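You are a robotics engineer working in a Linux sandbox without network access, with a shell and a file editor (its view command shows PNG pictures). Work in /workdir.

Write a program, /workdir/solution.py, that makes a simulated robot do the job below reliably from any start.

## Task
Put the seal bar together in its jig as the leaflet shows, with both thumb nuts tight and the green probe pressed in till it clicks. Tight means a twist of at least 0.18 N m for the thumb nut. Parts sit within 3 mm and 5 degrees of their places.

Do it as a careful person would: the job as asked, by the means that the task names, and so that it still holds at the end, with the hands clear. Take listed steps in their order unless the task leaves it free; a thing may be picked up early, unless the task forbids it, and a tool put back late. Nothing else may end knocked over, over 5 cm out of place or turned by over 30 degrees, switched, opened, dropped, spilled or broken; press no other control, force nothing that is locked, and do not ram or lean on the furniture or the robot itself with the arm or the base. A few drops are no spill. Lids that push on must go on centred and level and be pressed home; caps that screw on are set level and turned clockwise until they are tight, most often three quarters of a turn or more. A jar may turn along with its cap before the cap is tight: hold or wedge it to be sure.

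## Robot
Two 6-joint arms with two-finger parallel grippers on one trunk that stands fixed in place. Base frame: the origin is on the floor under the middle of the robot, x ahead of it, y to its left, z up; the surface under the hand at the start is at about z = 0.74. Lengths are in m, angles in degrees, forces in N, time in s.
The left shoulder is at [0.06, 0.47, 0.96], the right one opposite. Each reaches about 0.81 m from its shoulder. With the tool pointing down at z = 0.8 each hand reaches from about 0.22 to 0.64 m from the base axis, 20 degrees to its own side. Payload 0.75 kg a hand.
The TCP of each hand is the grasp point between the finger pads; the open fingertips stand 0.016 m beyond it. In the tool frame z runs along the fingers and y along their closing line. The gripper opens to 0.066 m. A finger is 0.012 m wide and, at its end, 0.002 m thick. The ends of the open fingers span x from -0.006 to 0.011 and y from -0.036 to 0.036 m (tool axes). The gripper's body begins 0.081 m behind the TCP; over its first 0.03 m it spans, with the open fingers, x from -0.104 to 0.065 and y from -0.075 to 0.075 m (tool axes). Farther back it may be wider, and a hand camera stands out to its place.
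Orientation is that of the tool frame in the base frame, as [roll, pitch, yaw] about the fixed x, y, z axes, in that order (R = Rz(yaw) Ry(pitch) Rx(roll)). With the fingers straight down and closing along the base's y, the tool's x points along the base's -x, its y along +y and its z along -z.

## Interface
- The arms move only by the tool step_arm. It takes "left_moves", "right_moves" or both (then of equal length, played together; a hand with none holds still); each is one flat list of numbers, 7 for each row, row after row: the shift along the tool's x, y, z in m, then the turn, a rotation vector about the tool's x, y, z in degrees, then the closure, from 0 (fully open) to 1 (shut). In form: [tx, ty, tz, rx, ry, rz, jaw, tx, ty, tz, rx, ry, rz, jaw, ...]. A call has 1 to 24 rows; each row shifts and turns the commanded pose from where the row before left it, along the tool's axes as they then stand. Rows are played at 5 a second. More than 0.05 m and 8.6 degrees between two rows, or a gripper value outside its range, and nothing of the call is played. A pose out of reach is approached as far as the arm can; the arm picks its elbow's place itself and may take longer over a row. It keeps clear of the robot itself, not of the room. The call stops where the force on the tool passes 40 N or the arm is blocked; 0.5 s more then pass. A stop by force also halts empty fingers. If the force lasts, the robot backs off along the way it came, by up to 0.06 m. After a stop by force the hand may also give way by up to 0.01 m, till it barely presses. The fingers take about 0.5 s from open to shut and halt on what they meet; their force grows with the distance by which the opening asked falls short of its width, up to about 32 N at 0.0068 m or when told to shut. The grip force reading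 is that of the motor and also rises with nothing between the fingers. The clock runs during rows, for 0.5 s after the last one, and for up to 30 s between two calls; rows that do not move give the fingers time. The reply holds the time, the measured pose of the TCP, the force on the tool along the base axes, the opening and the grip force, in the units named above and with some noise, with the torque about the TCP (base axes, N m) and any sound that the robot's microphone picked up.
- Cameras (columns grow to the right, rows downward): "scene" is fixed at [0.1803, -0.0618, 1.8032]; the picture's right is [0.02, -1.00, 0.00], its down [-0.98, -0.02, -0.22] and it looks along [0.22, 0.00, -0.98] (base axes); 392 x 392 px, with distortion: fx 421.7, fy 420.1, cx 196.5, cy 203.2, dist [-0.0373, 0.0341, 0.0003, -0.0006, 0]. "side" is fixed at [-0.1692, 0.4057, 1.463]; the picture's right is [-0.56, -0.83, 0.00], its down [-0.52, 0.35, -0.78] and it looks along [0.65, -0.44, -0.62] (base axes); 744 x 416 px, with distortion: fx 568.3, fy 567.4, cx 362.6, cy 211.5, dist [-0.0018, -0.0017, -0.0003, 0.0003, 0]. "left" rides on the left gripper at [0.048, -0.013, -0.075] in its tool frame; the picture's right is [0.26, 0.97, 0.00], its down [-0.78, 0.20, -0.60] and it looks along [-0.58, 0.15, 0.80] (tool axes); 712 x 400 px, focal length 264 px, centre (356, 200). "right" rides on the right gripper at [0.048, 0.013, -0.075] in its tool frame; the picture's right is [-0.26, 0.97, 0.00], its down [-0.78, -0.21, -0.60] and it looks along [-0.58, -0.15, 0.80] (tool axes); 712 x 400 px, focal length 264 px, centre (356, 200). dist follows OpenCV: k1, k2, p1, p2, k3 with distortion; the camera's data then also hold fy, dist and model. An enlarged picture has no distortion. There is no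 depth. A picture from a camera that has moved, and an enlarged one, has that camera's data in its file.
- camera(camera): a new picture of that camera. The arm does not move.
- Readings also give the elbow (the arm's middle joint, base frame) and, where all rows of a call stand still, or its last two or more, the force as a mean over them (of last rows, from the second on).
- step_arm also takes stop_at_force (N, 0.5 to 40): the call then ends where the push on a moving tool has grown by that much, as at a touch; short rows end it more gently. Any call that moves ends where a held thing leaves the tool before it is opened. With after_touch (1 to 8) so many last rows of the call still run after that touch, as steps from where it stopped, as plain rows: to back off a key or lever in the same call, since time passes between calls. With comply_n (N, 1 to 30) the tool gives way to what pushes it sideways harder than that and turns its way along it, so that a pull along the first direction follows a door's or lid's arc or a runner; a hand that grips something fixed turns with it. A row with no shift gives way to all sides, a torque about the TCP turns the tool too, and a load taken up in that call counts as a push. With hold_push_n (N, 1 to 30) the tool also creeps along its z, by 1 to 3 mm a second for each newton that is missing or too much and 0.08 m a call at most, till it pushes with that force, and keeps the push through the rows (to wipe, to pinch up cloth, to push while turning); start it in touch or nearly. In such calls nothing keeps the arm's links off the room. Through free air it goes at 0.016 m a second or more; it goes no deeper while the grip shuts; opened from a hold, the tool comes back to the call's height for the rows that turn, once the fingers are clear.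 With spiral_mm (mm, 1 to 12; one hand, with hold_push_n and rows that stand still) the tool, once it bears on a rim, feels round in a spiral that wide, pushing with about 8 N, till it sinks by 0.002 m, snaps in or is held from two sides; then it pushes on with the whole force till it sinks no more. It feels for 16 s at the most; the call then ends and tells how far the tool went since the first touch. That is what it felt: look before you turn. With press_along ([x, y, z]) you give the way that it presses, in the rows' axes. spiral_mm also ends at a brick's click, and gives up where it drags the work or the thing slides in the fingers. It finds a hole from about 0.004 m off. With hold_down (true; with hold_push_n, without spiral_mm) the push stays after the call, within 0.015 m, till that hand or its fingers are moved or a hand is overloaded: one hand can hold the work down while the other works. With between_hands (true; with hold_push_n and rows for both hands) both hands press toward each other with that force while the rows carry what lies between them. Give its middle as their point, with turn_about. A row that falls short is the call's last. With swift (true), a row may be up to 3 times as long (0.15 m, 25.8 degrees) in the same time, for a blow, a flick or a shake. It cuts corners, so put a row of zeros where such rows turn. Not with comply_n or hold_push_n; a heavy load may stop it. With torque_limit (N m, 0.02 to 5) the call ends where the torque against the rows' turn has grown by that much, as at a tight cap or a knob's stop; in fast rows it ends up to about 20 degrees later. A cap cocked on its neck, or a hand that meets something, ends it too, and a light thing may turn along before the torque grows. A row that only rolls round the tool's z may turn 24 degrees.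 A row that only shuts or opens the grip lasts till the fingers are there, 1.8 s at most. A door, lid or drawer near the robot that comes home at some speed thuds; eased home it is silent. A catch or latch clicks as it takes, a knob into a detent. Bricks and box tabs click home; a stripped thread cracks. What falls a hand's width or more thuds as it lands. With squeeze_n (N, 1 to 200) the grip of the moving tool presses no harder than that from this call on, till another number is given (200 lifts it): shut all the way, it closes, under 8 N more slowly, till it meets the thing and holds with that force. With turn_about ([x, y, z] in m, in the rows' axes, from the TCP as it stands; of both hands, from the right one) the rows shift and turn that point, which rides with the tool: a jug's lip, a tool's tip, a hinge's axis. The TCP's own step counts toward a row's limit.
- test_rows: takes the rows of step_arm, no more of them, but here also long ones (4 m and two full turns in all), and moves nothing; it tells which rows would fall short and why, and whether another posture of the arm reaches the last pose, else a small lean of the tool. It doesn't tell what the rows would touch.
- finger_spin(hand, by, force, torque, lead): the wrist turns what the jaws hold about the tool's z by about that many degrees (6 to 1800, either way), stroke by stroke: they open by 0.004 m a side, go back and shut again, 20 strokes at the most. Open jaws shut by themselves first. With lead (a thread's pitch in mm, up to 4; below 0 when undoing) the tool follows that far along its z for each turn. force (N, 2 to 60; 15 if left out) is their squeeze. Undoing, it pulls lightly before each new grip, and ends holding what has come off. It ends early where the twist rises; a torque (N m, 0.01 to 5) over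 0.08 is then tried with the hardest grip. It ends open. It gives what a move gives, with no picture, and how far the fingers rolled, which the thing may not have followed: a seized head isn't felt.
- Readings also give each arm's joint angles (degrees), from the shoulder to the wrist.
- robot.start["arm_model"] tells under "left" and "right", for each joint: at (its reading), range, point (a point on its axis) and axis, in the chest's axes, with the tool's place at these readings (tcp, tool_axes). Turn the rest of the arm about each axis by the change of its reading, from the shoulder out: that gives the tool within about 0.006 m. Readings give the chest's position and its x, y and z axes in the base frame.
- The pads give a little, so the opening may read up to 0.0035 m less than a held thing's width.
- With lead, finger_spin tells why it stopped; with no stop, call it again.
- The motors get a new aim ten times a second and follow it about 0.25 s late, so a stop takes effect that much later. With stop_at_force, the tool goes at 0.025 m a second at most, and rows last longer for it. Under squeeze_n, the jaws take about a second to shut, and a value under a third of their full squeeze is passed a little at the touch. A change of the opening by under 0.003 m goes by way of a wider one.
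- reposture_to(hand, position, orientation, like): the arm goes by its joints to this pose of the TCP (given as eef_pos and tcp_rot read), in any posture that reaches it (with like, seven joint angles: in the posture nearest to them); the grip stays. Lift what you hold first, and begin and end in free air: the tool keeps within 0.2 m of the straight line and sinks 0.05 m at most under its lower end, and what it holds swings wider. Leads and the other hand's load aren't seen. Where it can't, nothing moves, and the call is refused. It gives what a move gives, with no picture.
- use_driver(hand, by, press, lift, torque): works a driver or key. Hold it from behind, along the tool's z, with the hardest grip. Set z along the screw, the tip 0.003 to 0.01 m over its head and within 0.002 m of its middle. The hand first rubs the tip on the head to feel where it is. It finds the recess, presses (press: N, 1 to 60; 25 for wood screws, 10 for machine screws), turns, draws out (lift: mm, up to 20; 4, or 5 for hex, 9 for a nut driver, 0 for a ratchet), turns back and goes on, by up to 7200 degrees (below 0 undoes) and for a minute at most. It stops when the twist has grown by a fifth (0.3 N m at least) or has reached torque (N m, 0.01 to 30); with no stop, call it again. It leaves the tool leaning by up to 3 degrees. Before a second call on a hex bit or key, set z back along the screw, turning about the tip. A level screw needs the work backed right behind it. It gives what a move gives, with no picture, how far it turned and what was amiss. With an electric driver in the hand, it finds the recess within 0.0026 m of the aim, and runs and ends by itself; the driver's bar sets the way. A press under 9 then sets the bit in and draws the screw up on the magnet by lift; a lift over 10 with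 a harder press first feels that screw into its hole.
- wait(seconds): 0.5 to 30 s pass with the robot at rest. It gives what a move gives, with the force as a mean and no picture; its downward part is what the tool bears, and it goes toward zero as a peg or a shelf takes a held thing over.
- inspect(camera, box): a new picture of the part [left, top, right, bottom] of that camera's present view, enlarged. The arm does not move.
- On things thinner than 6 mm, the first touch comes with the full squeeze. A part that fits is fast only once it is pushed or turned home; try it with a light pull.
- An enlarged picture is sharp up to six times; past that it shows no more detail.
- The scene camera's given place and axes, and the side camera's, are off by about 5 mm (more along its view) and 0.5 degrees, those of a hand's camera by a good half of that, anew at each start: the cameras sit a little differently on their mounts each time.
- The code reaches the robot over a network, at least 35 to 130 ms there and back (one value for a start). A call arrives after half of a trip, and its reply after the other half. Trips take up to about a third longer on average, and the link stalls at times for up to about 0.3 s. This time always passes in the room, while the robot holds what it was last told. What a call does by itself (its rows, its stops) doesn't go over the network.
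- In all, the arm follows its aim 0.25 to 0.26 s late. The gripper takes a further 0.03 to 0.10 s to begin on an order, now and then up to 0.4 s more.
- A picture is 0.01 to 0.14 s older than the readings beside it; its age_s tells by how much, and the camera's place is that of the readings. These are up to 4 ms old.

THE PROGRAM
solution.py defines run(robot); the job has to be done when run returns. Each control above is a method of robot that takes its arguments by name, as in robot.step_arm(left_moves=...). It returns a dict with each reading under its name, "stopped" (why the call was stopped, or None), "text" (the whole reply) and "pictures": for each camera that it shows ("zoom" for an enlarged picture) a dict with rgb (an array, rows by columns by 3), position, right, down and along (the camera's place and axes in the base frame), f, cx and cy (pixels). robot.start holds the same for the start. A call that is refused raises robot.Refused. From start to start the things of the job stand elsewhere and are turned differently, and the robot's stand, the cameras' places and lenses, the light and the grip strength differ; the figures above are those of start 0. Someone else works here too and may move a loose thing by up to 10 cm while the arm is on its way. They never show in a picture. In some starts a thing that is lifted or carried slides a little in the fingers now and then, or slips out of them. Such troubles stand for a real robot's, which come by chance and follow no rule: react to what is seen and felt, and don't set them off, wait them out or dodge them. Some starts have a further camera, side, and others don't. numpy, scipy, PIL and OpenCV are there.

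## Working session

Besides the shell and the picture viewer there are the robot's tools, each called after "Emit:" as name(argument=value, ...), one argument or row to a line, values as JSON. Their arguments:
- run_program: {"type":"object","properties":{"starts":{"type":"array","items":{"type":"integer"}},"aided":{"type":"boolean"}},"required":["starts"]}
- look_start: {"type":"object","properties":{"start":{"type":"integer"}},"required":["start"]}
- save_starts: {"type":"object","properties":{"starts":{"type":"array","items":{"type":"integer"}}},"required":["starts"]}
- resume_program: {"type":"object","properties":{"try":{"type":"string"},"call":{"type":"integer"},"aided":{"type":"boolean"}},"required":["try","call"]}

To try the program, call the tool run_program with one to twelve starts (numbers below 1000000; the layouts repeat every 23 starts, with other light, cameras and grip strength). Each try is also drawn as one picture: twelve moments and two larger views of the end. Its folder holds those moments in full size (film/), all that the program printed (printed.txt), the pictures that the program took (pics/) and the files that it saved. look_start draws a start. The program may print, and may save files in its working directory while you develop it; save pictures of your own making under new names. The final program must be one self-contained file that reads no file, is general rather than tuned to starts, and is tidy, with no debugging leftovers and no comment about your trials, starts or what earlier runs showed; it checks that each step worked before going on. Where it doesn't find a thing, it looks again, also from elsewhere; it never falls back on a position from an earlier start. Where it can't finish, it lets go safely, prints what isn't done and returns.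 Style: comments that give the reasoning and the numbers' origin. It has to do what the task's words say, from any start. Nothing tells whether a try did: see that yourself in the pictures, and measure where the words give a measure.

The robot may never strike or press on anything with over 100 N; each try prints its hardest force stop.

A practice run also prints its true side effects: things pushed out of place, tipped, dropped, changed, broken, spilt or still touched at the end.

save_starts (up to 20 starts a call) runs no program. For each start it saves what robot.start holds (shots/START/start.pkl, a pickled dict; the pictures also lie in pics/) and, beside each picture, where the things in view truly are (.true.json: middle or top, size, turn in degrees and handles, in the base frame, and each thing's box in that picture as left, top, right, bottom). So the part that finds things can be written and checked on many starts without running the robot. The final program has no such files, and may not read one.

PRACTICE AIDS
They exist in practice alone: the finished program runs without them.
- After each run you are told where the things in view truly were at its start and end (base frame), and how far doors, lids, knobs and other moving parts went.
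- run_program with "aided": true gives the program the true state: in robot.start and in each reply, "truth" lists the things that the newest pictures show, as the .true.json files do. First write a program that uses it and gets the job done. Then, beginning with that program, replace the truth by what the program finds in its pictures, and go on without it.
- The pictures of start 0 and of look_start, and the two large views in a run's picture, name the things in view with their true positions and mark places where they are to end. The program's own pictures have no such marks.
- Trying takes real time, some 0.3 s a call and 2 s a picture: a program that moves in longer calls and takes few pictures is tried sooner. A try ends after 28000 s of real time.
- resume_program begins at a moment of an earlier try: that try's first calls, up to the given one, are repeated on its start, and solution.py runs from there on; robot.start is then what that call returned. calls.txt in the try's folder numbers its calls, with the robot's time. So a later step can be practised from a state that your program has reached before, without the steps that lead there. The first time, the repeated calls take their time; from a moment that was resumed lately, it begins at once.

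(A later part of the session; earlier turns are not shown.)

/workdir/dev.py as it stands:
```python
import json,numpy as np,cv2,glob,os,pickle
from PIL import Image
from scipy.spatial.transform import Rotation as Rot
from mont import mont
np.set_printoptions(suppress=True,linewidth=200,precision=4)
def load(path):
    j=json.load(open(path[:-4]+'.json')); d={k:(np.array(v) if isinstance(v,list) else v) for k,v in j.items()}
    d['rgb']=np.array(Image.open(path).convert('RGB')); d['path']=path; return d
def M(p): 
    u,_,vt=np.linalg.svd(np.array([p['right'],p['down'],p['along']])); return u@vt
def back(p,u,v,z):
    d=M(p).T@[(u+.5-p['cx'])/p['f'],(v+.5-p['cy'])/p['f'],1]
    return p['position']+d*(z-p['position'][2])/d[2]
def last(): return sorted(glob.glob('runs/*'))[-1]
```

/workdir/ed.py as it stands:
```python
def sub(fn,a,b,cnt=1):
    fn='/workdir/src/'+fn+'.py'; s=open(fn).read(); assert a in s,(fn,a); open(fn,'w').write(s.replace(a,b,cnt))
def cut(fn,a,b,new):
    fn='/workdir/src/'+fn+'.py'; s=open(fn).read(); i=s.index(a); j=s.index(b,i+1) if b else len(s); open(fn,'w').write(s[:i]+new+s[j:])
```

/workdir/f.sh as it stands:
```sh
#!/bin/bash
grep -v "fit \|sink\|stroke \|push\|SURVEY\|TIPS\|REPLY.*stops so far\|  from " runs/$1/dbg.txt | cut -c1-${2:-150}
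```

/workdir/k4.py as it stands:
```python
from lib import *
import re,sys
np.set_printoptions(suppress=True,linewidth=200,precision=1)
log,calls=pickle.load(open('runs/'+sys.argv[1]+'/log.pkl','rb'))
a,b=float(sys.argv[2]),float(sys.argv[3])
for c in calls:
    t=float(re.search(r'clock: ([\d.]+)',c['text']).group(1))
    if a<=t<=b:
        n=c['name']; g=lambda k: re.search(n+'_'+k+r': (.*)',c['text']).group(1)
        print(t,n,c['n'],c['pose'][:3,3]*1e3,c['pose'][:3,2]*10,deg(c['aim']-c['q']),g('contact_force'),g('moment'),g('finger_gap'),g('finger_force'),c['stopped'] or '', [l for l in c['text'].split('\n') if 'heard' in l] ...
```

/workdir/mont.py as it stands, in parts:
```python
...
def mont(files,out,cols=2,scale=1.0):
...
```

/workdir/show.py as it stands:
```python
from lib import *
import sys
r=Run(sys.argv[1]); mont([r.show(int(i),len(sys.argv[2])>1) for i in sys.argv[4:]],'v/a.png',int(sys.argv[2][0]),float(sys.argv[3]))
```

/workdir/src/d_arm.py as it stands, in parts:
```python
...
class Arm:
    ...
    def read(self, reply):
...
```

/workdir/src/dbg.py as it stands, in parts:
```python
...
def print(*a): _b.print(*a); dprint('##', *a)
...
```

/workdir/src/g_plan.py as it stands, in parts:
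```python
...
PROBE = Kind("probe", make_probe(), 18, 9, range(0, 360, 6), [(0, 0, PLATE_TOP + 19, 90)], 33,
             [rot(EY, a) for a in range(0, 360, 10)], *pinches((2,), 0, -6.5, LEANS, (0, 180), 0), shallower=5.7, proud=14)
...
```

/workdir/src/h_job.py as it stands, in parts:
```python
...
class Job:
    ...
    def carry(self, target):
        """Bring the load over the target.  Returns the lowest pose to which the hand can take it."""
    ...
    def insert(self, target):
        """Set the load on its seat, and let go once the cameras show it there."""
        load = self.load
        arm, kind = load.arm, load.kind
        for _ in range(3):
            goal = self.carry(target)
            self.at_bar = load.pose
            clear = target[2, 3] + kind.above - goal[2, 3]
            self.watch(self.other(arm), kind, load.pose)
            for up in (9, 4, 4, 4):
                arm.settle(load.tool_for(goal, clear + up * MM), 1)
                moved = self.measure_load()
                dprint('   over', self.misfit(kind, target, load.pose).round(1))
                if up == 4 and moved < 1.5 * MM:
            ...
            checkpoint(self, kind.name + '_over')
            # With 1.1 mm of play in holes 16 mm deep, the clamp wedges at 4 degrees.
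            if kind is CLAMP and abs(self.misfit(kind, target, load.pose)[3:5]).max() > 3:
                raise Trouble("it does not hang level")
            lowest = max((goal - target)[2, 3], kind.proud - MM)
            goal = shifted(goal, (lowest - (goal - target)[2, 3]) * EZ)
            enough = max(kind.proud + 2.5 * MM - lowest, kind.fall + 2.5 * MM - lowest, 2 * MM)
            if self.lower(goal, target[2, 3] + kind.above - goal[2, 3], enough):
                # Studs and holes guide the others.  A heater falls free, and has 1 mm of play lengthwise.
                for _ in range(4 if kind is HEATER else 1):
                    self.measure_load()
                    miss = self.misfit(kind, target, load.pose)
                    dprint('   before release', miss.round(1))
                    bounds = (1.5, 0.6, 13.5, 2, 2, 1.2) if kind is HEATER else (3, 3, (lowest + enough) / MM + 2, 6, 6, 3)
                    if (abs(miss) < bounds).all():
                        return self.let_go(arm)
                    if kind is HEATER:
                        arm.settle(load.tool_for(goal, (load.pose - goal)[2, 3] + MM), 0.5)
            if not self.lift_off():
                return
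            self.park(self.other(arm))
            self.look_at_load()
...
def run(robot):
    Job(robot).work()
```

```bash
cd /workdir; grep -v "fit BAR\|fit RACK\|fit STAND" runs/030_start32/dbg.txt | sed -n '/left3/,/nut_over 866/p' | cut -c1-150 | head -90
```

```text
CHECKPOINT left3 662 clock 841.4
   fit NUT [('scene', 167)] 111 0.9 moved [ 1.5 -0.1 -0. ] [ 0. -0. -0.] sd [0.1 0.1 0.1 0.1 0.1 3. ]
   fit NUT [('scene', 168)] 113 0.9 moved [-1.   1.9 -0. ] [-0. -0. -0.] sd [0.1 0.1 0.1 0.1 0.1 3. ]
   fit PROBE [('scene', 169)] 132 0.55 moved [-0.4 -0.3 -0. ] [0.  0.  0.6] sd [0.1 0.1 0.1 0.1 0.1 0.1]
SURVEY [('nut', [58.0, -149.0, 0.0]), ('nut', [61.0, -81.0, 0.0]), ('probe', [-14.0, -244.0, 9.0])]
   fit NUT [('right', 170)] 79 0.89 moved [-1.4  0.  -2.8] [0.  0.6 0. ] sd [0.1 0.2 0.3 0.5 0.5 3. ]
MOVE nut right 36 direct [ 21.  49.  79.  40.  32. 117.] [-0.0023 -0.0039  0.0202  1.    ]
   fit NUT [('right', 171)] 79 0.89 moved [-0.4  0.1 -1. ] [-0.5 -0.3  0. ] sd [0.2 0.2 0.3 0.6 0.5 1. ]
   at pick [ 0.5  0.2 -0.   0.  -0.3  0.3] -2.3
   gap 0.0265 held [-7.336  -0.3692 19.265 ]
   fit NUT [('right', 172)] 59 0.92 moved [ 0.8 -0.2  0.8] [-0.2 -1.6 -0.1] sd [0.2 0.2 0.3 1.3 1.  1.4]
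   place mark [18.6858] raised 0.0
   fit NUT [('right', 173)] 63 0.98 moved [-0.1 -0.1 -0. ] [ 0.1 -0.6  0. ] sd [0.2 0.2 0.2 1.3 0.9 1.4]
   fit NUT [('left', 175), ('scene', 177)] 119 0.86 moved [0.2 0.1 0.6] [ 2.4 -1.9  0. ] sd [0.1 0.1 0.1 0.2 0.3 1.5]
   over [ 1.6 -1.5 22.8  2.2 -2.1  0. ]
   fit NUT [('left', 179), ('right', 180), ('scene', 181)] 136 0.84 moved [0.3 1.7 1.1] [ 0.2 -0.1 -0. ] sd [0.1 0.1 0.1 0.2 0.3 1.5]
   over [ 0.3 -0.1 20.3  0.1  0.1  0. ]
   fit NUT [('left', 183), ('right', 184), ('scene', 185)] 127 0.77 moved [ 0.3 -0.1 -0.6] [ 0.1  0.1 -0. ] sd [0.1 0.1 0.1 0.2 0.3 1.5]
   over [ 1.5 -2.1 17.3 -0.1  0.2  0. ]
CHECKPOINT nut_over 711 clock 906.7
      sink [ 0.9  0.2  8.4  0.2 -0.2 -0.2] 4.6
      sink [ 1.4  1.3  8.3  0.5 -0.4 -0.1] 0.8
      sink [-0.   0.8  8.3  0.2  0.1  0.2] 3.7
      sink [ 0.7  1.5  8.1  0.5 -0.3 -0.1] 8.8
   CAUGHT 8.14350347208459
      sink [ 0.3  1.   8.1  0.5 -0.2 -0. ] 4.3
      sink [ 0.1  1.   8.2  0.4 -0.1  0. ] 2.7
      sink [ 0.3  1.   8.1  0.1 -0.1 -0.3] 4.0
      sink [ 1.3  1.3  8.1  0.5 -0.3 -0.2] 5.8
   CAUGHT 8.056638142800999
      sink [-0.4 -0.   8.4 -0.   0.1  0. ] 2.6
      sink [ 0.3  0.8  8.1  0.3 -0.  -0.1] 2.7
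      sink [ 0.3  1.1  8.   0.3 -0.3  0.3] 4.5
      sink [ 0.5  1.2  8.   0.4 -0.2 -0. ] 6.7
   CAUGHT 8.04507028345558
      sink [-0.5 -0.2  8.5 -0.1  0.1  0.2] 3.2
      sink [ 0.3  0.8  8.4  0.2  0.  -0. ] 4.9
      sink [ 1.5  1.8  8.2  0.6 -0.4 -0.1] 7.1
      sink [ 1.1  1.   8.3  0.3 -0.2 -0.1] 3.1
   CAUGHT 8.26407908359361
      sink [-0.2  0.8  8.4  0.1  0.1  0.2] 2.4
      sink [ 0.   0.8  8.4 -0.1 -0.1  0.3] 0.9
      sink [ 1.4  2.2  8.2  0.7 -0.4 -0.3] 3.3
      sink [ 1.2  2.   8.2  0.6 -0.4 -0.2] 5.5
   CAUGHT 8.245873178430397
      sink [ 0.6  0.5  8.4  0.2 -0.1 -0.2] 3.5
      sink [ 1.1  1.1  8.2  0.6 -0.2 -0.3] 7.3
      sink [ 1.1  1.1  8.3  0.3 -0.2 -0.2] 4.3
      sink [ 1.4  1.4  8.3  0.5 -0.2 -0.1] 6.2
   CAUGHT 8.314128808607158
      sink [ 0.6 -0.4  8.8  0.  -0.  -0.3] 2.0
      sink [ 0.8 -0.2  8.3  0.  -0.2 -0.1] 3.7
      sink [ 1.2  0.5  8.2  0.3 -0.3 -0.1] 4.5
      sink [ 1.3  0.8  8.2  0.4 -0.3 -0.1] 5.4
   CAUGHT 8.15088551099008
      sink [-0.1  0.1  8.4  0.2 -0.2  0.2] 3.3
      sink [ 1.2  0.9  8.3  0.3 -0.4 -0.1] 3.2
      sink [ 1.3  1.   8.3  0.2 -0.4 -0. ] 3.7
      sink [ 0.7  0.6  8.3  0.4  0.1 -0.2] 5.9
   CAUGHT 8.338675755371728
      sink [-0.6 -0.   8.3  0.1  0.1 -0. ] 3.2
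      sink [ 0.4  0.2  8.4  0.  -0.2  0. ] 2.4
      sink [ 0.9  0.5  8.3  0.1 -0.3 -0. ] 4.8
      sink [ 1.3  1.   8.2  0.4 -0.2 -0.2] 6.0
   CAUGHT 8.248498547669737
      sink [ 1.5 -0.2  8.4  0.1 -0.4 -0. ] 1.8
      sink [ 1.2  0.   8.2  0.2 -0.3 -0.1] 3.7
      sink [ 1.3  0.5  8.3  0.3 -0.2 -0.2] 4.1
      sink [ 1.3  0.4  8.3  0.3 -0.2 -0.2] 7.5
   CAUGHT 8.252697604429482
      sink [-0.6  0.5  8.3  0.3  0.1 -0.3] 2.3
      sink [-0.2  0.9  8.3  0.2  0.  -0. ] 3.3
      sink [ 0.1  1.2  8.2  0.3 -0.1  0. ] 5.2
      sink [ 0.2  1.3  8.1  0.2 -0.3  0. ] 7.8
   CAUGHT 8.12217056060527
      sink [ 0.8  0.8  8.3  0.4  0.  -0.4] 2.9
      sink [ 0.9  0.8  8.2  0.3 -0.1 -0.3] 5.0
      sink [ 0.4  0.6  8.3  0.3 -0.1 -0. ] 5.2
      sink [ 0.4  0.5  8.3  0.2 -0.1  0.2] 6.9
   CAUGHT 8.308619921734595
   fit NUT [('right', 186)] 64 0.98 moved [-1.9  0.3 -0.1] [-0.1 -2.4 -0. ] sd [0.2 0.2 0.2 1.3 1.  1.4]
   place mark [18.5164] raised 0.0
   fit NUT [('right', 187)] 59 0.92 moved [-0.1 -0.   0. ] [ 0.1 -0.1  0. ] sd [0.2 0.2 0.2 1.3 1.  1.4]
   fit NUT [('left', 189), ('right', 190), ('scene', 191)] 101 0.61 moved [-0.2  0.6  1. ] [ 1.6 -1.8  0. ] sd [0.1 0.1 0.1 0.3 0.3 1.5]
   over [-1.  -2.9 22.8  1.3 -2.   0. ]
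   fit NUT [('left', 193), ('right', 194), ('scene', 195)] 100 0.63 moved [-0.1  0.5 -0.8] [ 0.4 -0.1  0. ] sd [0.1 0.1 0.1 0.3 0.4 1.5]
   over [-1.2 -1.6 16.   0.2 -0.2 -0. ]
CHECKPOINT nut_over 866 clock 1090.7
```

```bash
cd /workdir; ls runs/030_start32/ | tr '\n' ' '; ls runs/030_start32/pics | sed -n '355,375p' | tr '\n' ' '; grep "fit BAR" runs/030_start32/dbg.txt | sed -n '/ 174/,/ 196/p' | cut -c1-160 | head -14
```

```text
cp_clamp_over_277.bin cp_heater_over_110.bin cp_heater_over_203.bin cp_left3_662.bin cp_left4_322.bin cp_left5_227.bin cp_left6_160.bin cp_left7_72.bin cp_nut_over_1018.bin cp_nut_over_711.bin cp_nut_over_866.bin cp_nut_standing_1098.bin cp_plate_over_372.bin cp_plate_over_547.bin dbg.txt pics printed.txt solution.py 588_zoom.json 588_zoom.png 592_zoom.json 592_zoom.png 593_zoom.json 593_zoom.png 594_zoom.json 594_zoom.png 703_zoom.json 703_zoom.png 704_zoom.json 704_zoom.png 705_zoom.json 705_zoom.png 710_zoom.json 710_zoom.png 711_zoom.json 711_zoom.png 712_zoom.json 712_zoom.png 716_zoom.json    fit BAR [('left', 174), ('left', 175)] 362 0.49 moved [ 0.2 -2.3  0.4] [-0.2  0.1  0.2] sd [0.2 0.1 0.2 0.  0.1 0. ]
   fit BAR [('right', 176)] 78 0.59 moved [ 0.4 -0.2 -1.9] [0.7 0.1 0.1] sd [0.2 0.3 0.4 0.2 0.1 0.1]
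   fit BAR [('left', 178), ('left', 179)] 382 0.51 moved [ 0.1 -3.  -0.5] [-0.2 -0.1  0.3] sd [0.2 0.1 0.2 0.  0.1 0. ]
   fit BAR [('right', 180)] 87 0.86 moved [ 0.4 -0.6 -1.5] [0.8 0.1 0.1] sd [0.2 0.2 0.3 0.1 0.1 0.1]
   fit BAR [('left', 182), ('left', 183)] 393 0.52 moved [ 0.2 -2.6 -0.7] [-0.1 -0.1  0.3] sd [0.1 0.1 0.2 0.  0.1 0. ]
   fit BAR [('right', 184)] 88 0.85 moved [ 0.2 -0.2 -1.2] [0.7 0.1 0.1] sd [0.2 0.2 0.3 0.1 0.1 0.1]
   fit BAR [('left', 188), ('left', 189)] 733 0.54 moved [ 0.5 -1.3 -0.2] [ 0.  -0.3  0.3] sd [0.2 0.1 0.2 0.  0.1 0. ]
   fit BAR [('right', 190)] 132 0.76 moved [ 0.8 -0.4 -0.3] [0.5 0.6 0.1] sd [0.1 0.3 0.2 0.2 0.1 0.1]
   fit BAR [('left', 192), ('left', 193)] 771 0.55 moved [0.9 1.4 1.2] [ 0.4 -0.2  0. ] sd [0.2 0.1 0.3 0.  0.1 0. ]
   fit BAR [('right', 194)] 124 0.73 moved [ 0.5 -0.2 -0.4] [0.6 0.5 0.1] sd [0.1 0.2 0.2 0.2 0.1 0.1]
   fit BAR [('left', 198), ('left', 199)] 335 0.57 moved [ 0.8 -0.5  0.2] [ 0.2  0.5 -0.2] sd [0.1 0.2 0.2 0.  0.  0. ]
   fit BAR [('right', 200)] 90 0.66 moved [-0.2 -0.7 -0. ] [ 0.4  0.1 -0.1] sd [0.2 0.2 0.3 0.2 0.1 0.1]
   fit BAR [('left', 202), ('left', 203)] 359 0.58 moved [ 0.5 -0.4  0.1] [ 0.2  0.4 -0.1] sd [0.1 0.1 0.2 0.  0.  0. ]
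   fit BAR [('right', 204)] 90 0.86 moved [ 0.2 -0.  -1.1] [0.6 0.1 0.1] sd [0.2 0.2 0.3 0.1 0.1 0.1]
```

```bash
cd /workdir; python3 - <<'E'
from lib import *
fs=sorted(glob.glob('runs/030_start32/pics/*_zoom.png'),key=lambda f:int(os.path.basename(f).split('_')[0]))
print(len(fs), [os.path.basename(f) for f in fs[180:190]])
mont([np.array(Image.open(fs[i]).convert('RGB')) for i in (182,183,184,185)],'v/a.png',2,0.9)
E
```

```text
216 ['752_zoom.png', '753_zoom.png', '759_zoom.png', '760_zoom.png', '761_zoom.png', '762_zoom.png', '897_zoom.png', '901_zoom.png', '909_zoom.png', '910_zoom.png']
```

View /workdir/v/a.png

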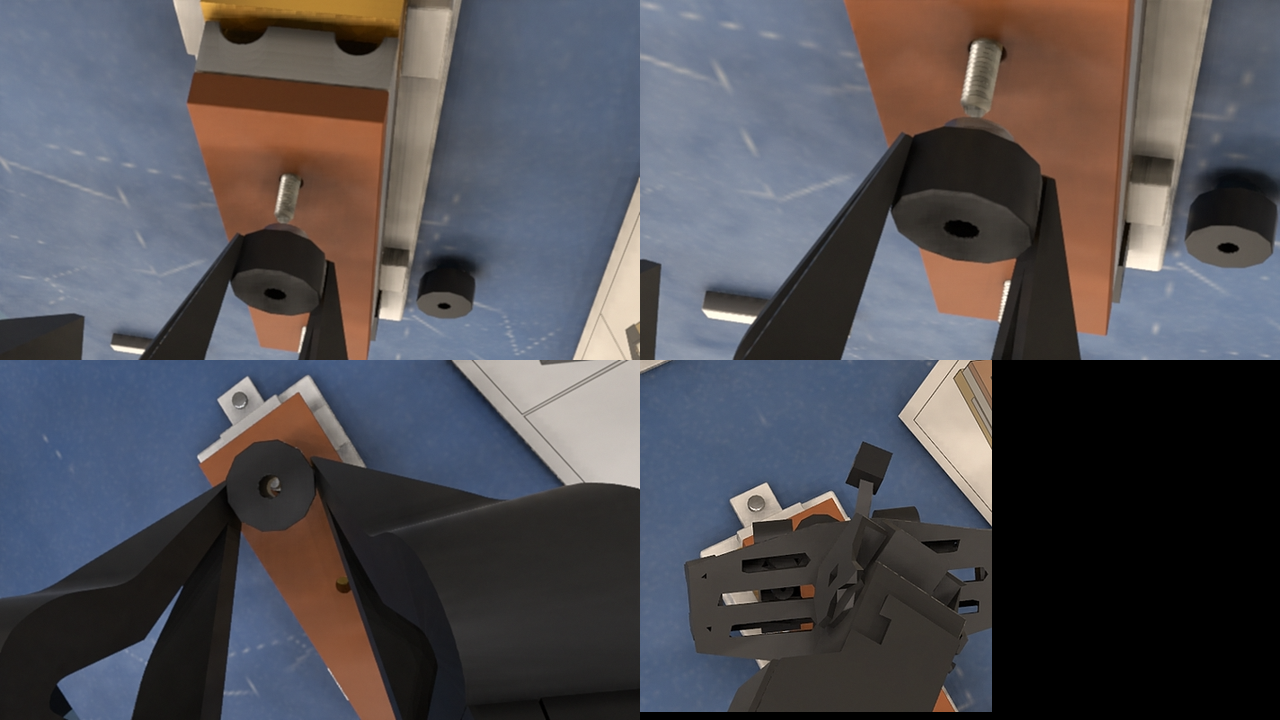

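```bash
cd /workdir; cat > e32.py <<'E'
from ed import *
sub('h_job','''        for _ in range(3):
            goal = self.carry(target)''','''        for lengthwise in (0.6, 1, 1.4):
            goal = self.carry(target)''')
sub('h_job','''                # Studs and holes guide the others.  A heater falls free, and has 1 mm of play lengthwise.
''','''                # Studs and holes guide the others.  A heater falls free, and has 1 mm of play lengthwise;
                # where the arm cannot creep so finely, a fingertip draws it in afterwards.
''')
sub('h_job','bounds = (1.5, 0.6, 13.5,','bounds = (1.5, lengthwise, 13.5,')
E
python3 e32.py; ./build.sh dbg; cat build.sh; cp -r src bak/src_031; rm -rf runs/030_*/.link
```

```text
#!/bin/bash
# build.sh [extra files]: core modules + extras -> solution.py
cd /workdir; cat src/a_geo.py src/b_vision.py src/c_shapes.py src/d_arm.py src/e_bench.py src/f_eyes.py src/g_plan.py src/h_job.py $(for f in "$@"; do echo src/$f.py; done) > solution.py; python3 -c "exec(open('/workdir/solution.py').read())"
```

Emit:
run_program(
  starts=[68,47,51,54,78,56,57,65],
  aided=false,
)

```text
start 68: the program ran to its end; ended at 2429 s after 1253 calls; force stops 0; side effects: none; picture: runs/031_start68/film.png
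truly, at the start (base frame, m): cartridge heater middle [0.569, 0.24, 0.76], turned -90.0 degrees; cartridge heater middle [0.623, 0.24, 0.76], turned -90.0 degrees; heater clamp middle [0.423, 0.204, 0.748], turned -106.0 degrees; insulating plate middle [0.446, -0.103, 0.745], turned -91.0 degrees; thumb nut middle [0.369, -0.262, 0.749], turned -27.0 degrees; thumb nut middle [0.583, -0.252, 0.749], turned -42.0 degrees; temperature probe middle [0.584, -0.359, 0.749], turned -177.0 degrees; seal bar middle [0.575, -0.05, 0.778], turned -90.0 degrees
truly, at the end (base frame, m): cartridge heater middle [0.591, -0.051, 0.768], turned -91.0 degrees; cartridge heater middle [0.559, -0.051, 0.768], turned -90.0 degrees; heater clamp middle [0.575, -0.036, 0.776], turned 89.0 degrees; insulating plate middle [0.575, -0.036, 0.789], turned -90.0 degrees; thumb nut middle [0.575, 0.016, 0.803], turned 174.0 degrees; thumb nut middle [0.575, -0.088, 0.803], turned -46.0 degrees; temperature probe middle [0.575, -0.036, 0.794], turned -170.0 degrees
While fitting the probe: it is no longer where it was
The seal bar is put together.

start 47: the program ran to its end; ended at 2473 s after 1418 calls; force stops 1, the hardest at 40 N; side effects: none; picture: runs/031_start47/film.png
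truly, at the start (base frame, m): cartridge heater middle [0.569, 0.29, 0.76], turned -90.0 degrees; cartridge heater middle [0.623, 0.29, 0.76], turned -90.0 degrees; heater clamp middle [0.443, 0.107, 0.748], turned 111.0 degrees; insulating plate middle [0.441, -0.332, 0.754], turned -106.0 degrees; thumb nut middle [0.411, -0.133, 0.749], turned -170.0 degrees; thumb nut middle [0.563, -0.249, 0.749], turned -174.0 degrees; temperature probe middle [0.492, -0.113, 0.749], turned -143.0 degrees; seal bar middle [0.575, 0.0, 0.778], turned -90.0 degrees; leaflet middle [0.783, 0.015, 0.873], turned -96.0 degrees
truly, at the end (base frame, m): cartridge heater middle [0.591, 0.0, 0.768], turned -90.0 degrees; cartridge heater middle [0.559, -0.001, 0.768], turned -90.0 degrees; heater clamp middle [0.574, 0.015, 0.776], turned 90.0 degrees; insulating plate middle [0.574, 0.015, 0.789], turned -90.0 degrees; thumb nut middle [0.574, 0.067, 0.803], turned -156.0 degrees; thumb nut middle [0.574, -0.037, 0.803], turned 83.0 degrees; temperature probe middle [0.574, 0.015, 0.794], turned 55.0 degrees
While fitting the clamp: stopped in row 7 (left hand): the held thing left the tool; the commanded pose is now the measured one
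While fitting the probe: it is not on its seat
The seal bar is put together.

start 51: the program ran to its end; ended at 2160 s after 1176 calls; force stops 0; side effects: none; picture: runs/031_start51/film.png
truly, at the start (base frame, m): cartridge heater middle [0.569, 0.24, 0.76], turned -90.0 degrees; cartridge heater middle [0.623, 0.24, 0.76], turned -90.0 degrees; heater clamp middle [0.425, 0.166, 0.748], turned -134.0 degrees; insulating plate middle [0.435, -0.252, 0.754], turned -119.0 degrees; thumb nut middle [0.405, -0.125, 0.749], turned -6.0 degrees; thumb nut middle [0.672, -0.418, 0.749], turned 179.0 degrees; temperature probe middle [0.539, -0.297, 0.749], turned -148.0 degrees; seal bar middle [0.575, -0.05, 0.778], turned -90.0 degrees
truly, at the end (base frame, m): cartridge heater middle [0.591, -0.051, 0.768], turned -90.0 degrees; cartridge heater middle [0.559, -0.051, 0.768], turned -90.0 degrees; heater clamp middle [0.575, -0.037, 0.776], turned -90.0 degrees; insulating plate middle [0.575, -0.036, 0.789], turned -89.0 degrees; thumb nut middle [0.575, 0.015, 0.803], turned 21.0 degrees; thumb nut middle [0.574, -0.089, 0.803], turned 171.0 degrees; temperature probe middle [0.574, -0.037, 0.794], turned 108.0 degrees
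While fitting the plate: it is no longer where it was
The seal bar is put together.

start 54: the program ran to its end; ended at 2174 s after 1202 calls; force stops 0; side effects: none; picture: runs/031_start54/film.png
truly, at the start (base frame, m): cartridge heater middle [0.569, 0.29, 0.76], turned -90.0 degrees; cartridge heater middle [0.623, 0.29, 0.76], turned -90.0 degrees; heater clamp middle [0.425, -0.052, 0.748], turned -47.0 degrees; insulating plate middle [0.382, -0.236, 0.745], turned 100.0 degrees; thumb nut middle [0.698, -0.223, 0.749], turned -28.0 degrees; thumb nut middle [0.668, -0.106, 0.749], turned 74.0 degrees; temperature probe middle [0.521, -0.306, 0.749], turned 26.0 degrees; seal bar middle [0.575, 0.0, 0.778], turned -90.0 degrees
truly, at the end (base frame, m): cartridge heater middle [0.59, -0.002, 0.768], turned -90.0 degrees; cartridge heater middle [0.558, -0.002, 0.768], turned -90.0 degrees; heater clamp middle [0.574, 0.014, 0.776], turned -90.0 degrees; insulating plate middle [0.574, 0.014, 0.789], turned 90.0 degrees; thumb nut middle [0.574, 0.065, 0.803], turned -38.0 degrees; thumb nut middle [0.574, -0.039, 0.803], turned 6.0 degrees; temperature probe middle [0.574, 0.014, 0.794], turned 98.0 degrees
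While fitting the plate: stopped in row 10 (left hand): the held thing left the tool; the commanded pose is now the measured one
The seal bar is put together.

start 78: the program ran to its end; ended at 1981 s after 1084 calls; force stops 0; side effects: none; picture: runs/031_start78/film.png
truly, at the start (base frame, m): cartridge heater middle [0.519, 0.24, 0.76], turned -90.0 degrees; cartridge heater middle [0.573, 0.24, 0.76], turned -90.0 degrees; heater clamp middle [0.413, 0.249, 0.748], turned 74.0 degrees; insulating plate middle [0.386, -0.238, 0.751], turned -178.0 degrees; thumb nut middle [0.582, -0.186, 0.749], turned -84.0 degrees; thumb nut middle [0.586, -0.118, 0.749], turned 180.0 degrees; temperature probe middle [0.528, -0.287, 0.749], turned -114.0 degrees; seal bar middle [0.525, -0.05, 0.778], turned -90.0 degrees
truly, at the end (base frame, m): cartridge heater middle [0.541, -0.051, 0.768], turned -90.0 degrees; cartridge heater middle [0.509, -0.052, 0.768], turned -90.0 degrees; heater clamp middle [0.525, -0.036, 0.776], turned -90.0 degrees; insulating plate middle [0.524, -0.036, 0.789], turned 90.0 degrees; thumb nut middle [0.525, 0.016, 0.803], turned -156.0 degrees; thumb nut middle [0.524, -0.088, 0.803], turned 117.0 degrees; temperature probe middle [0.524, -0.037, 0.794], turned 82.0 degrees
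The seal bar is put together.

start 56: the program ran to its end; ended at 1889 s after 978 calls; force stops 0; side effects: none; picture: runs/031_start56/film.png
truly, at the start (base frame, m): cartridge heater middle [0.519, 0.34, 0.76], turned -90.0 degrees; cartridge heater middle [0.573, 0.34, 0.76], turned -90.0 degrees; heater clamp middle [0.443, 0.356, 0.748], turned -84.0 degrees; insulating plate middle [0.417, -0.087, 0.75], turned -75.0 degrees; thumb nut middle [0.369, 0.22, 0.749], turned 88.0 degrees; thumb nut middle [0.604, -0.104, 0.749], turned -118.0 degrees; temperature probe middle [0.682, -0.208, 0.749], turned -32.0 degrees; seal bar middle [0.525, 0.05, 0.778], turned -90.0 degrees; leaflet middle [0.778, 0.18, 0.873], turned -90.0 degrees
truly, at the end (base frame, m): cartridge heater middle [0.541, 0.049, 0.768], turned -90.0 degrees; cartridge heater middle [0.509, 0.049, 0.768], turned -90.0 degrees; heater clamp middle [0.525, 0.063, 0.776], turned -90.0 degrees; insulating plate middle [0.525, 0.063, 0.789], turned -90.0 degrees; thumb nut middle [0.525, 0.116, 0.803], turned -43.0 degrees; thumb nut middle [0.524, 0.012, 0.803], turned 166.0 degrees; temperature probe middle [0.524, 0.064, 0.794], turned 106.0 degrees
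While fitting the probe: the hand does not get down to it
While fitting the probe: the hand does not get down to it
The seal bar is put together.

start 57: the program ran to its end; ended at 1949 s after 996 calls; force stops 0; side effects: none; picture: runs/031_start57/film.png
truly, at the start (base frame, m): cartridge heater middle [0.519, 0.29, 0.76], turned -90.0 degrees; cartridge heater middle [0.573, 0.29, 0.76], turned -90.0 degrees; heater clamp middle [0.385, 0.335, 0.748], turned -100.0 degrees; insulating plate middle [0.369, -0.104, 0.745], turned 88.0 degrees; thumb nut middle [0.59, 0.082, 0.749], turned 152.0 degrees; thumb nut middle [0.449, -0.104, 0.749], turned 125.0 degrees; temperature probe middle [0.58, -0.146, 0.749], turned -43.0 degrees; seal bar middle [0.525, 0.0, 0.778], turned -90.0 degrees; leaflet middle [0.741, 0.041, 0.873], turned -94.0 degrees
truly, at the end (base frame, m): cartridge heater middle [0.541, -0.001, 0.768], turned -90.0 degrees; cartridge heater middle [0.509, 0.0, 0.768], turned -90.0 degrees; heater clamp middle [0.525, 0.014, 0.776], turned -91.0 degrees; insulating plate middle [0.525, 0.015, 0.789], turned 90.0 degrees; thumb nut middle [0.525, 0.066, 0.803], turned 110.0 degrees; thumb nut middle [0.525, -0.038, 0.803], turned -13.0 degrees; temperature probe middle [0.525, 0.014, 0.794], turned 107.0 degrees
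The seal bar is put together.

start 65: the program ran to its end; ended at 2243 s after 1298 calls; force stops 0; side effects: none; picture: runs/031_start65/film.png
truly, at the start (base frame, m): cartridge heater middle [0.569, 0.34, 0.76], turned -90.0 degrees; cartridge heater middle [0.623, 0.34, 0.76], turned -90.0 degrees; heater clamp middle [0.432, 0.065, 0.748], turned -50.0 degrees; insulating plate middle [0.422, -0.232, 0.755], turned 98.0 degrees; thumb nut middle [0.561, -0.167, 0.749], turned -149.0 degrees; thumb nut middle [0.342, -0.115, 0.749], turned 10.0 degrees; temperature probe middle [0.484, -0.084, 0.749], turned 30.0 degrees; seal bar middle [0.575, 0.05, 0.778], turned -90.0 degrees
truly, at the end (base frame, m): cartridge heater middle [0.591, 0.049, 0.768], turned -90.0 degrees; cartridge heater middle [0.559, 0.05, 0.768], turned -90.0 degrees; heater clamp middle [0.574, 0.065, 0.776], turned -90.0 degrees; insulating plate middle [0.574, 0.065, 0.789], turned -90.0 degrees; thumb nut middle [0.575, 0.012, 0.803], turned 133.0 degrees; thumb nut middle [0.575, 0.116, 0.803], turned 45.0 degrees; temperature probe middle [0.575, 0.064, 0.794], turned 118.0 degrees
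The seal bar is put together.
```

```bash
cd /workdir; for s in 47 56; do echo == $s; ./f.sh 031_start$s 170 | sed -n '/left1/,$p' | head -50; done
```

```text
== 47
CHECKPOINT left1 1197 clock 2139.2
MOVE probe right 31 direct [ 50.  62.  48. -25.  76. 112.] [0.     0.0065 0.0102 1.    ]
   at pick [-0.1 -0.6  1.  -0.1  0.2 -0.2] -0.4
   gap 0.0167 held [-1.006  0.532 12.684]
   place mark [17.0529] raised 0.0
   over [ 1.5  3.2 38.7 -1.4  1.   0. ]
   over [-0.   0.7 35.6  0.8 -0.5  0. ]
CHECKPOINT probe_over 1240 clock 2210.4
   before release [ 1.   2.1 14.8 -2.6  0.7 -0. ]
SEATED probe [-4.2  4.2 14.2 -5.9 -5.7 -0. ] 0.55
SEATED probe [-4.1  4.3 14.4 -5.6 -5.7  0. ] 0.54
SEATED probe [-4.1  4.3 14.4 -5.7 -5.7  0. ] 0.52
## While fitting the probe: it is not on its seat
CHECKPOINT trouble 1286 clock 2262.5
EXAMINED probe 0.64 189 [572.8238  19.9773 808.8054] [-0.13  0.08  0.99] [-0.93 -0.35 -0.09]
MOVE probe left 35 direct [-51.  53.  74.  99.  33.  57.] [-0.0049  0.0081  0.0084  1.    ]
   at pick [-0.2  0.5 -0.2  0.4 -0.3  0.1] -2.0
   gap 0.0163 held [-1.4919  0.5653 12.7762]
   place mark [18.5598] raised 0.0
   over [ 1.9  1.1 41.5  3.2  0.7  0. ]
   over [ 0.2  0.4 36.3  0.4 -0.6  0. ]
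CHECKPOINT probe_over 1342 clock 2366.5
   before release [-0.1 -0.7 14.   1.2 -1.1  0. ]
SEATED probe [-0.1 -0.7 13.7  1.2 -1.3 -0. ] 0.49
CHECKPOINT probe_standing 1377 clock 2403.7
   REPLY 2438.3 ['heard: snap']
SEATED probe [-0.9  0.3  0.9 -0.5 -0.8 -0. ] 0.72
## The seal bar is put together.
RSS MB 348 cpu 265.299099983
== 56
CHECKPOINT left1 795 clock 1604.3
MOVE probe right 30 direct [ 15.  64.  48.  26.  49. 122.] [-0.      0.0073  0.01    1.    ]
   at pick [ 2.8 -0.1  5.7 -0.2 -0.8 -0. ] 2.4
## While fitting the probe: the hand does not get down to it
CHECKPOINT trouble 821 clock 1647.7
MOVE probe right 30 direct [ 15.  64.  47.  26.  49. 122.] [-0.      0.0073  0.01    1.    ]
   at pick [ 2.2  3.6  6.9  1.  -0.6 -0.1] 2.1
## While fitting the probe: the hand does not get down to it
CHECKPOINT trouble 846 clock 1685.9
EXAMINED probe 0.54 236 [ 676.507  -208.8383  747.2448] [-0.53 -0.85  0.01] [0.   0.01 1.  ]
MOVE probe right 29 direct [ 16.  66.  40.  20.  55. 127.] [-0.      0.0065  0.0102  1.    ]
   at pick [ 1.1 -0.8  2.4 -0.3 -0.2  0.1] 1.2
   gap 0.0164 held [ 0.9429 -1.433  14.1851]
   place mark [17.5025] raised 0.0
   over [ 0.2  0.2 41.9 -0.   1.4  0. ]
   over [-0.3 -0.2 34.6 -0.2  0.2 -0. ]
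CHECKPOINT probe_over 913 clock 1788.6
   before release [-0.4 -0.3 13.3  0.9  0.4 -0. ]
SEATED probe [-0.4 -0.2 13.4  1.   0.4 -0. ] 0.68
CHECKPOINT probe_standing 943 clock 1822.5
   REPLY 1855.8 ['heard: snap']
SEATED probe [-0.8  0.   0.3  0.2 -1.2  0. ] 0.6
## The seal bar is put together.
RSS MB 310 cpu 168.467318464
```

```bash
cd /workdir; grep -B6 -A6 "STOP.*force" runs/031_start47/dbg.txt | cut -c1-170; python3 k4.py 031_start56 1620 1648 | cut -c1-170
```

```text
   CAUGHT 14.60182838591928
   CAUGHT 16.020752553942085
   CAUGHT 17.40664508724543
      sink [-1.1 -0.7 24.1 -0.1  0.2 -0.3] -7.1
      sink [-0.8 -0.7 18.1 -0.1 -0.2  0.1] -0.8
   CAUGHT 18.12627144798529
   STOP left stopped in row 9 (left hand): the force on the tool passed its limit at 40 N (the readings are from after the stop); the commanded pose is now the measured o
   fit BAR [('left', 158)] 220 0.7 moved [ 0.  -1.2  0.9] [-0.2 -0.1 -0. ] sd [0.2 0.2 0.2 0.1 0.1 0. ]
   fit BAR [('right', 159)] 294 0.56 moved [-0.1  0.4  0.4] [ 0.1 -0.2 -0.2] sd [0.3 0.3 0.3 0.1 0.1 0.1]
   fit CLAMP [('left', 158), ('right', 159), ('scene', 160)] 460 0.73 moved [-0.3  0.2 -0.1] [-0.2 -0.3  0.2] sd [0.  0.  0.  0.  0.1 0. ]
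   fit CLAMP [('left', 158), ('right', 159), ('scene', 160)] 288 0.49 moved [ 0.   0.1 -0. ] [ 0.  -0.   0.1] sd [0.1 0.1 0.1 0.1 0.1 0.1]
   fit CLAMP [('left', 158), ('right', 159), ('scene', 160)] 284 0.5 moved [-0.1  0.1  0.1] [0.1 0.  0. ] sd [0.1 0.1 0.1 0.1 0.1 0.1]
SEATED clamp [-0.3  0.2 -0.1 -0.2 -0.3  0.2] 0.73
1622.0 left 28 [ 268.1  470.  1019.9] [ -0.1  -0.3 -10. ] [-1.   0.7 -1.7  1.4  1.6 -0.7] [5.7, -0.8, 1.7] [0.04, -0.08, 0.08] 0.048 0.0  []
1633.0 right 33 [ 654.5 -241.8  809.1] [ 2.4  4.1 -8.8] [ 0.1  0.5 -1.3 -1.  -0.2  0.5] [-12.7, -3.5, 1.9] [-0.1, 0.07, 0.11] 0.0299 0.0  []
1634.9 right 5 [ 661.  -232.4  777.4] [ 2.5  4.  -8.8] [ 0.1  1.  -2.4 -1.5  0.6  0.5] [-13.6, -3.4, 2.4] [0.01, 0.09, 0.03] 0.0299 0.1  []
1636.8 right 5 [ 666.1 -231.3  762.8] [ 2.6  4.  -8.8] [-0.4  0.8 -1.  -1.   0.1  0.3] [-11.6, -2.9, 3.8] [-0.07, 0.11, 0.01] 0.0296 0.1  []
1637.8 right 2 [ 666.3 -231.8  762.9] [ 2.6  4.  -8.8] [ 0.2 -0.8 -0.7 -1.5  0.7  0.6] [16.5, 5.0, -4.5] [0.0, 0.15, 0.06] 0.0298 0.0  []
1638.8 right 2 [ 666.1 -231.7  762.8] [ 2.6  4.  -8.8] [ 0.3  1.1 -0.6 -1.4  1.1  0.1] [-4.5, -1.6, 5.2] [-0.01, 0.2, 0.0] 0.0291 0.1  []
1639.9 right 2 [ 666.1 -231.6  762.8] [ 2.6  4.  -8.8] [ 0.4  1.3 -0.4 -1.8  1.5  0.4] [6.9, 1.1, 7.3] [-0.18, 0.43, -0.09] 0.029 0.1  []
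1640.9 right 2 [ 665.7 -231.5  762.7] [ 2.6  4.  -8.8] [ 0.4  1.5  0.  -1.9  1.8  0. ] [12.1, 3.2, 5.9] [-0.17, 0.52, -0.12] 0.0286 0.0  []
1641.9 right 2 [ 665.8 -231.5  762.7] [ 2.6  4.  -8.8] [ 0.5  1.7  0.4 -2.1  1.9 -0.1] [21.4, 5.7, 6.6] [-0.26, 0.8, -0.03] 0.0285 0.0  []
1642.9 right 2 [ 665.4 -231.3  762.7] [ 2.6  4.  -8.8] [ 0.6  1.9  0.8 -2.3  2.2 -0.2] [11.4, 4.6, 7.9] [-0.15, 0.54, -0.19] 0.0281 0.0  []
1643.9 right 2 [ 665.3 -231.3  762.7] [ 2.6  4.  -8.8] [ 0.6  2.1  1.  -2.4  2.3 -0.3] [16.1, 5.4, 9.5] [-0.26, 0.7, -0.28] 0.0282 0.0  []
1645.0 right 2 [ 665.2 -231.2  762.7] [ 2.6  4.  -8.8] [ 0.6  2.3  1.4 -2.5  2.5 -0.5] [30.4, 8.9, 9.2] [-0.26, 1.14, -0.08] 0.0276 0.1  []
1646.0 right 2 [ 664.9 -231.2  762.7] [ 2.6  4.  -8.8] [ 0.7  2.5  1.6 -2.5  2.6 -0.6] [15.4, 5.9, 10.5] [-0.16, 0.82, -0.32] 0.0275 0.2  []
1646.8 right 1 [ 665.2 -231.6  763.5] [ 2.6  4.  -8.8] [ 0.1  1.   0.6 -1.9  2.3 -0.2] [21.2, 7.0, 1.9] [-0.15, 0.46, -0.2] 0.0282 0.1  []
1647.7 right 1 [ 664.9 -231.9  763.6] [ 2.6  4.  -8.8] [ 0.1  0.8  0.8 -2.   1.9 -0.2] [11.0, 4.7, 2.4] [-0.14, 0.3, -0.25] 0.0281 0.1  []
```

```bash
cd /workdir; grep -v "sink" runs/031_start56/dbg.txt | sed -n '/left1/,/trouble 846/p' | grep "fit PROBE\|fit STAND\|SURVEY" | cut -c1-150; python3 - <<'E'
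import re,subprocess
t=open('/workdir/runs/031_start56/dbg.txt').read(); t=t[t.index('left1'):]
ids=re.findall(r"fit PROBE \[\('(\w+)', (\d+)\)",t); print(ids[:12])
sel=[i for c,i in ids if c=='scene'][:1]+[i for c,i in ids if c=='right'][:4]+[i for c,i in ids if c=='scene'][1:2]
subprocess.run(['python3','show.py','031_start56','3s','0.6',*sel])
E
```

```text
   fit STAND [('scene', 220), ('scene', 221), ('scene', 222), ('scene', 223)] 151 0.97 moved [ 9.9 -4.8  0. ] [-0.   0.  -0.2] sd [0.1 0.1 0.1 0.1 0.1
   fit STAND [('scene', 220), ('scene', 221), ('scene', 222), ('scene', 223)] 151 0.97 moved [ 1.9 -5.1  0. ] [-0.  -0.   7.7] sd [0.1 0.1 0.1 0.1 0.1
   fit PROBE [('scene', 224)] 149 0.63 moved [ 1.1 -0.6 -0. ] [-0.   0.  -2.2] sd [0.1 0.1 0.1 0.1 0.1 0.2]
SURVEY [('probe', [147.0, -289.0, 9.0])]
   fit PROBE [('right', 225)] 156 0.78 moved [-1.1  0.  -1.9] [ 0.  -0.   0.5] sd [0.1 0.1 0.4 0.5 0.6 0.1]
   fit PROBE [('right', 226)] 145 0.73 moved [ 0.   0.2 -0.4] [-0.1  0.1  0.3] sd [0.  0.1 0.3 0.6 0.9 0.1]
   fit STAND [('scene', 227), ('scene', 228), ('scene', 229), ('scene', 230)] 151 0.97 moved [ 9.9 -4.8  0. ] [-0.  -0.  -0.2] sd [0.1 0.1 0.1 0.1 0.1
   fit STAND [('scene', 227), ('scene', 228), ('scene', 229), ('scene', 230)] 151 0.97 moved [ 1.9 -5.1  0. ] [-0.  -0.   7.7] sd [0.1 0.1 0.1 0.1 0.1
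   fit PROBE [('scene', 231)] 156 0.66 moved [ 1.2 -0.6 -0. ] [-0.   0.  -2.1] sd [0.1 0.1 0.1 0.1 0.1 0.2]
   fit PROBE [('scene', 232)] 164 0.69 moved [ 0.3 -0.1 -0.6] [-1.9  1.1 -1.1] sd [0.7 0.2 1.3 2.8 4.2 0.4]
   fit PROBE [('scene', 232)] 166 0.7 moved [ 0.1 -0.2 -3.2] [ 4.8 -3.3 -1.1] sd [0.7 0.2 1.3 2.8 4.2 0.3]
   fit PROBE [('scene', 232)] 83 0.31 moved [-2.3 -4.8 -2. ] [-4.8  3.   0. ] sd [0.8 0.2 1.5 3.  4.3 0.9]
SURVEY [('probe', [147.0, -289.0, 9.0])]
   fit PROBE [('right', 233)] 128 0.67 moved [-0.8  0.1 -1.6] [-0.1  0.1  0.6] sd [0.  0.1 0.4 0.5 0.6 0.1]
   fit PROBE [('right', 234)] 145 0.73 moved [-0.3 -0.2 -0.5] [-0.  0.  0.] sd [0.  0.1 0.3 0.6 0.9 0.1]
[('scene', '224'), ('right', '225'), ('right', '226'), ('scene', '231'), ('scene', '232'), ('scene', '232'), ('scene', '232'), ('right', '233'), ('right', '234'), ('scene', '239'), ('scene', '240'), ('scene', '240')]
```

View /workdir/v/a.png

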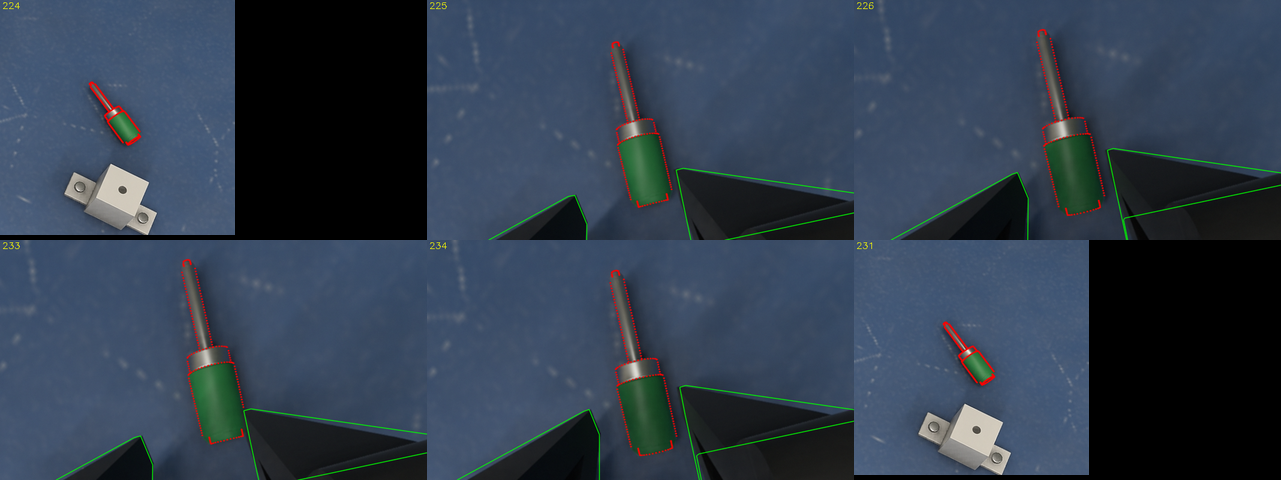

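```bash
cd /workdir; grep -v "fit BAR\|fit RACK\|fit STAND\|fit NUT\|fit PROBE\|fit PLATE" runs/031_start47/dbg.txt | sed -n '/left5/,/left4/p' | tail -n +12 | cut -c1-130 | head -90; grep -h CAUGHT runs/02[4-9]*/dbg.txt runs/03*/dbg.txt | wc -l
```

```text
   fit CLAMP [('scene', 141)] 192 0.99 moved [-0.1  0.  -0. ] [ 0.  -0.   1.8] sd [0.  0.1 0.1 0.1 0.1 0. ]
   fit CLAMP [('scene', 146)] 193 1.0 moved [ 0.2  0.3 -0.6] [ 0.9 -1.  -0. ] sd [0.2 0.2 1.2 0.4 0.8 0.1]
   fit CLAMP [('scene', 146)] 193 1.0 moved [ 0.2  0.3 -0.4] [ 0.9 -0.8 -0. ] sd [0.2 0.2 1.2 0.4 0.8 0.1]
SURVEY [('plate', [-131.0, -349.0, 6.0]), ('nut', [-10.0, -263.0, 0.0]), ('nut', [-163.0, -149.0, 0.0]), ('probe', [-93.0, -113.0,
   fit CLAMP [('left', 148)] 130 0.96 moved [ 1.1  1.7 -0.2] [ 0.  -0.2  0.1] sd [0.1 0.1 0.2 0.3 0.5 0.1]
MOVE clamp left 14 direct [ -33.   37.  112. -101.   21.  -51.] [-0.      0.0303  0.0175  1.    ]
   fit CLAMP [('left', 149)] 123 0.91 moved [ 0.2  0.1 -0. ] [ 0.3 -0.2 -0.1] sd [0.1 0.1 0.2 0.3 0.5 0.1]
   at pick [-1.1 -0.5  1.7 -0.1  0.4 -0.1] -0.9
   gap 0.0539 held [10.8962 -1.4587 34.0841]
   fit CLAMP [('left', 150)] 87 0.82 moved [ 0.2 -0.1  0. ] [0.3 0.1 0.2] sd [0.1 0.  0.1 0.4 0.2 0.3]
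   place mark [12.0836] raised 0.0
   fit CLAMP [('left', 151)] 79 0.75 moved [ 0.1 -0.   0.1] [ 0.5 -0.2  0.6] sd [0.1 0.1 0.1 0.4 0.2 0.3]
   fit CLAMP [('right', 153), ('scene', 154)] 285 0.77 moved [-1.1  0.7 -0.3] [-0.2  0.7  0.2] sd [0.1 0.1 0.  0.1 0.1 0.1]
   over [ 0.7  1.8 46.3  0.2  0.6  0.5]
   fit CLAMP [('right', 156), ('scene', 157)] 302 0.82 moved [ 0.1 -0.1  0.3] [-0.  0.  0.] sd [0.1 0.1 0.  0.1 0.1 0.1]
   over [ 1.9 -0.1 42.2 -0.1 -0.   0.3]
CHECKPOINT clamp_over 382 clock 551.5
      sink [-0.5 -0.5 38.4 -0.3 -0.  -0.1] -0.1
      sink [-0.3 -0.3 35.5 -0.1  0.   0. ] -0.8
      sink [-0.6 -1.4 34.1  0.1 -0.2 -0.5] 0.4
      sink [-0.4 -0.7 29.   0.  -0.3  0. ] -7.3
      sink [-0.4 -0.3 26.8 -0.2  0.1 -0.2] -1.4
      sink [-0.6 -0.5 22.7 -0.1  0.1  0.1] -0.6
      sink [-0.5 -0.6 18.7  0.3 -0.4 -0. ] -0.9
      sink [-0.6 -0.3 16.4  0.2 -0.  -0.2] 0.9
   CAUGHT 16.39525382602225
      sink [-0.9 -0.4 14.2 -0.3 -0.   0.2] -5.9
   CAUGHT 14.233342045012144
   CAUGHT 14.931705693220332
   CAUGHT 15.537593848001464
   CAUGHT 18.61128499077891
      sink [-0.7 -0.5 18.1 -0.3  0.1  0.1] 1.4
   CAUGHT 18.08639356775521
      sink [-1.1 -1.6 19.5 -0.   0.2 -0.4] -3.6
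      sink [-1.3 -1.5 19.5 -0.  -0.1 -0.3] -11.1
      sink [-1.1 -1.5 19.5 -0.  -0.1 -0.3] -0.9
      sink [-0.9 -1.6 19.4 -0.1 -0.2 -0.2] 1.1
   CAUGHT 19.41311690782388
      sink [-0.5  0.1 21.1  0.1  0.1 -0.1] -3.3
      sink [-0.3  0.2 21.1  0.   0.2 -0.1] -1.2
      sink [-0.1  0.  20.9  0.   0.1 -0.1] 2.4
   CAUGHT 20.90261152887529
      sink [ 1.6  1.4 20.5 -0.2 -0.1 -0. ] 4.2
      sink [ 1.5  1.4 20.  -0.2 -0.1  0. ] 4.3
      sink [ 1.1  1.6 14.6 -0.1 -0.   0.1] 1.5
   CAUGHT 14.60182838591928
   CAUGHT 16.020752553942085
   CAUGHT 17.40664508724543
      sink [-1.1 -0.7 24.1 -0.1  0.2 -0.3] -7.1
      sink [-0.8 -0.7 18.1 -0.1 -0.2  0.1] -0.8
   CAUGHT 18.12627144798529
   STOP left stopped in row 9 (left hand): the force on the tool passed its limit at 40 N (the readings are from after the stop); 
   fit CLAMP [('left', 158), ('right', 159), ('scene', 160)] 460 0.73 moved [-0.3  0.2 -0.1] [-0.2 -0.3  0.2] sd [0.  0.  0.  0.  
   fit CLAMP [('left', 158), ('right', 159), ('scene', 160)] 288 0.49 moved [ 0.   0.1 -0. ] [ 0.  -0.   0.1] sd [0.1 0.1 0.1 0.1 
   fit CLAMP [('left', 158), ('right', 159), ('scene', 160)] 284 0.5 moved [-0.1  0.1  0.1] [0.1 0.  0. ] sd [0.1 0.1 0.1 0.1 0.1 
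SEATED clamp [-0.3  0.2 -0.1 -0.2 -0.3  0.2] 0.73
CHECKPOINT left4 523 clock 693.1
290
```

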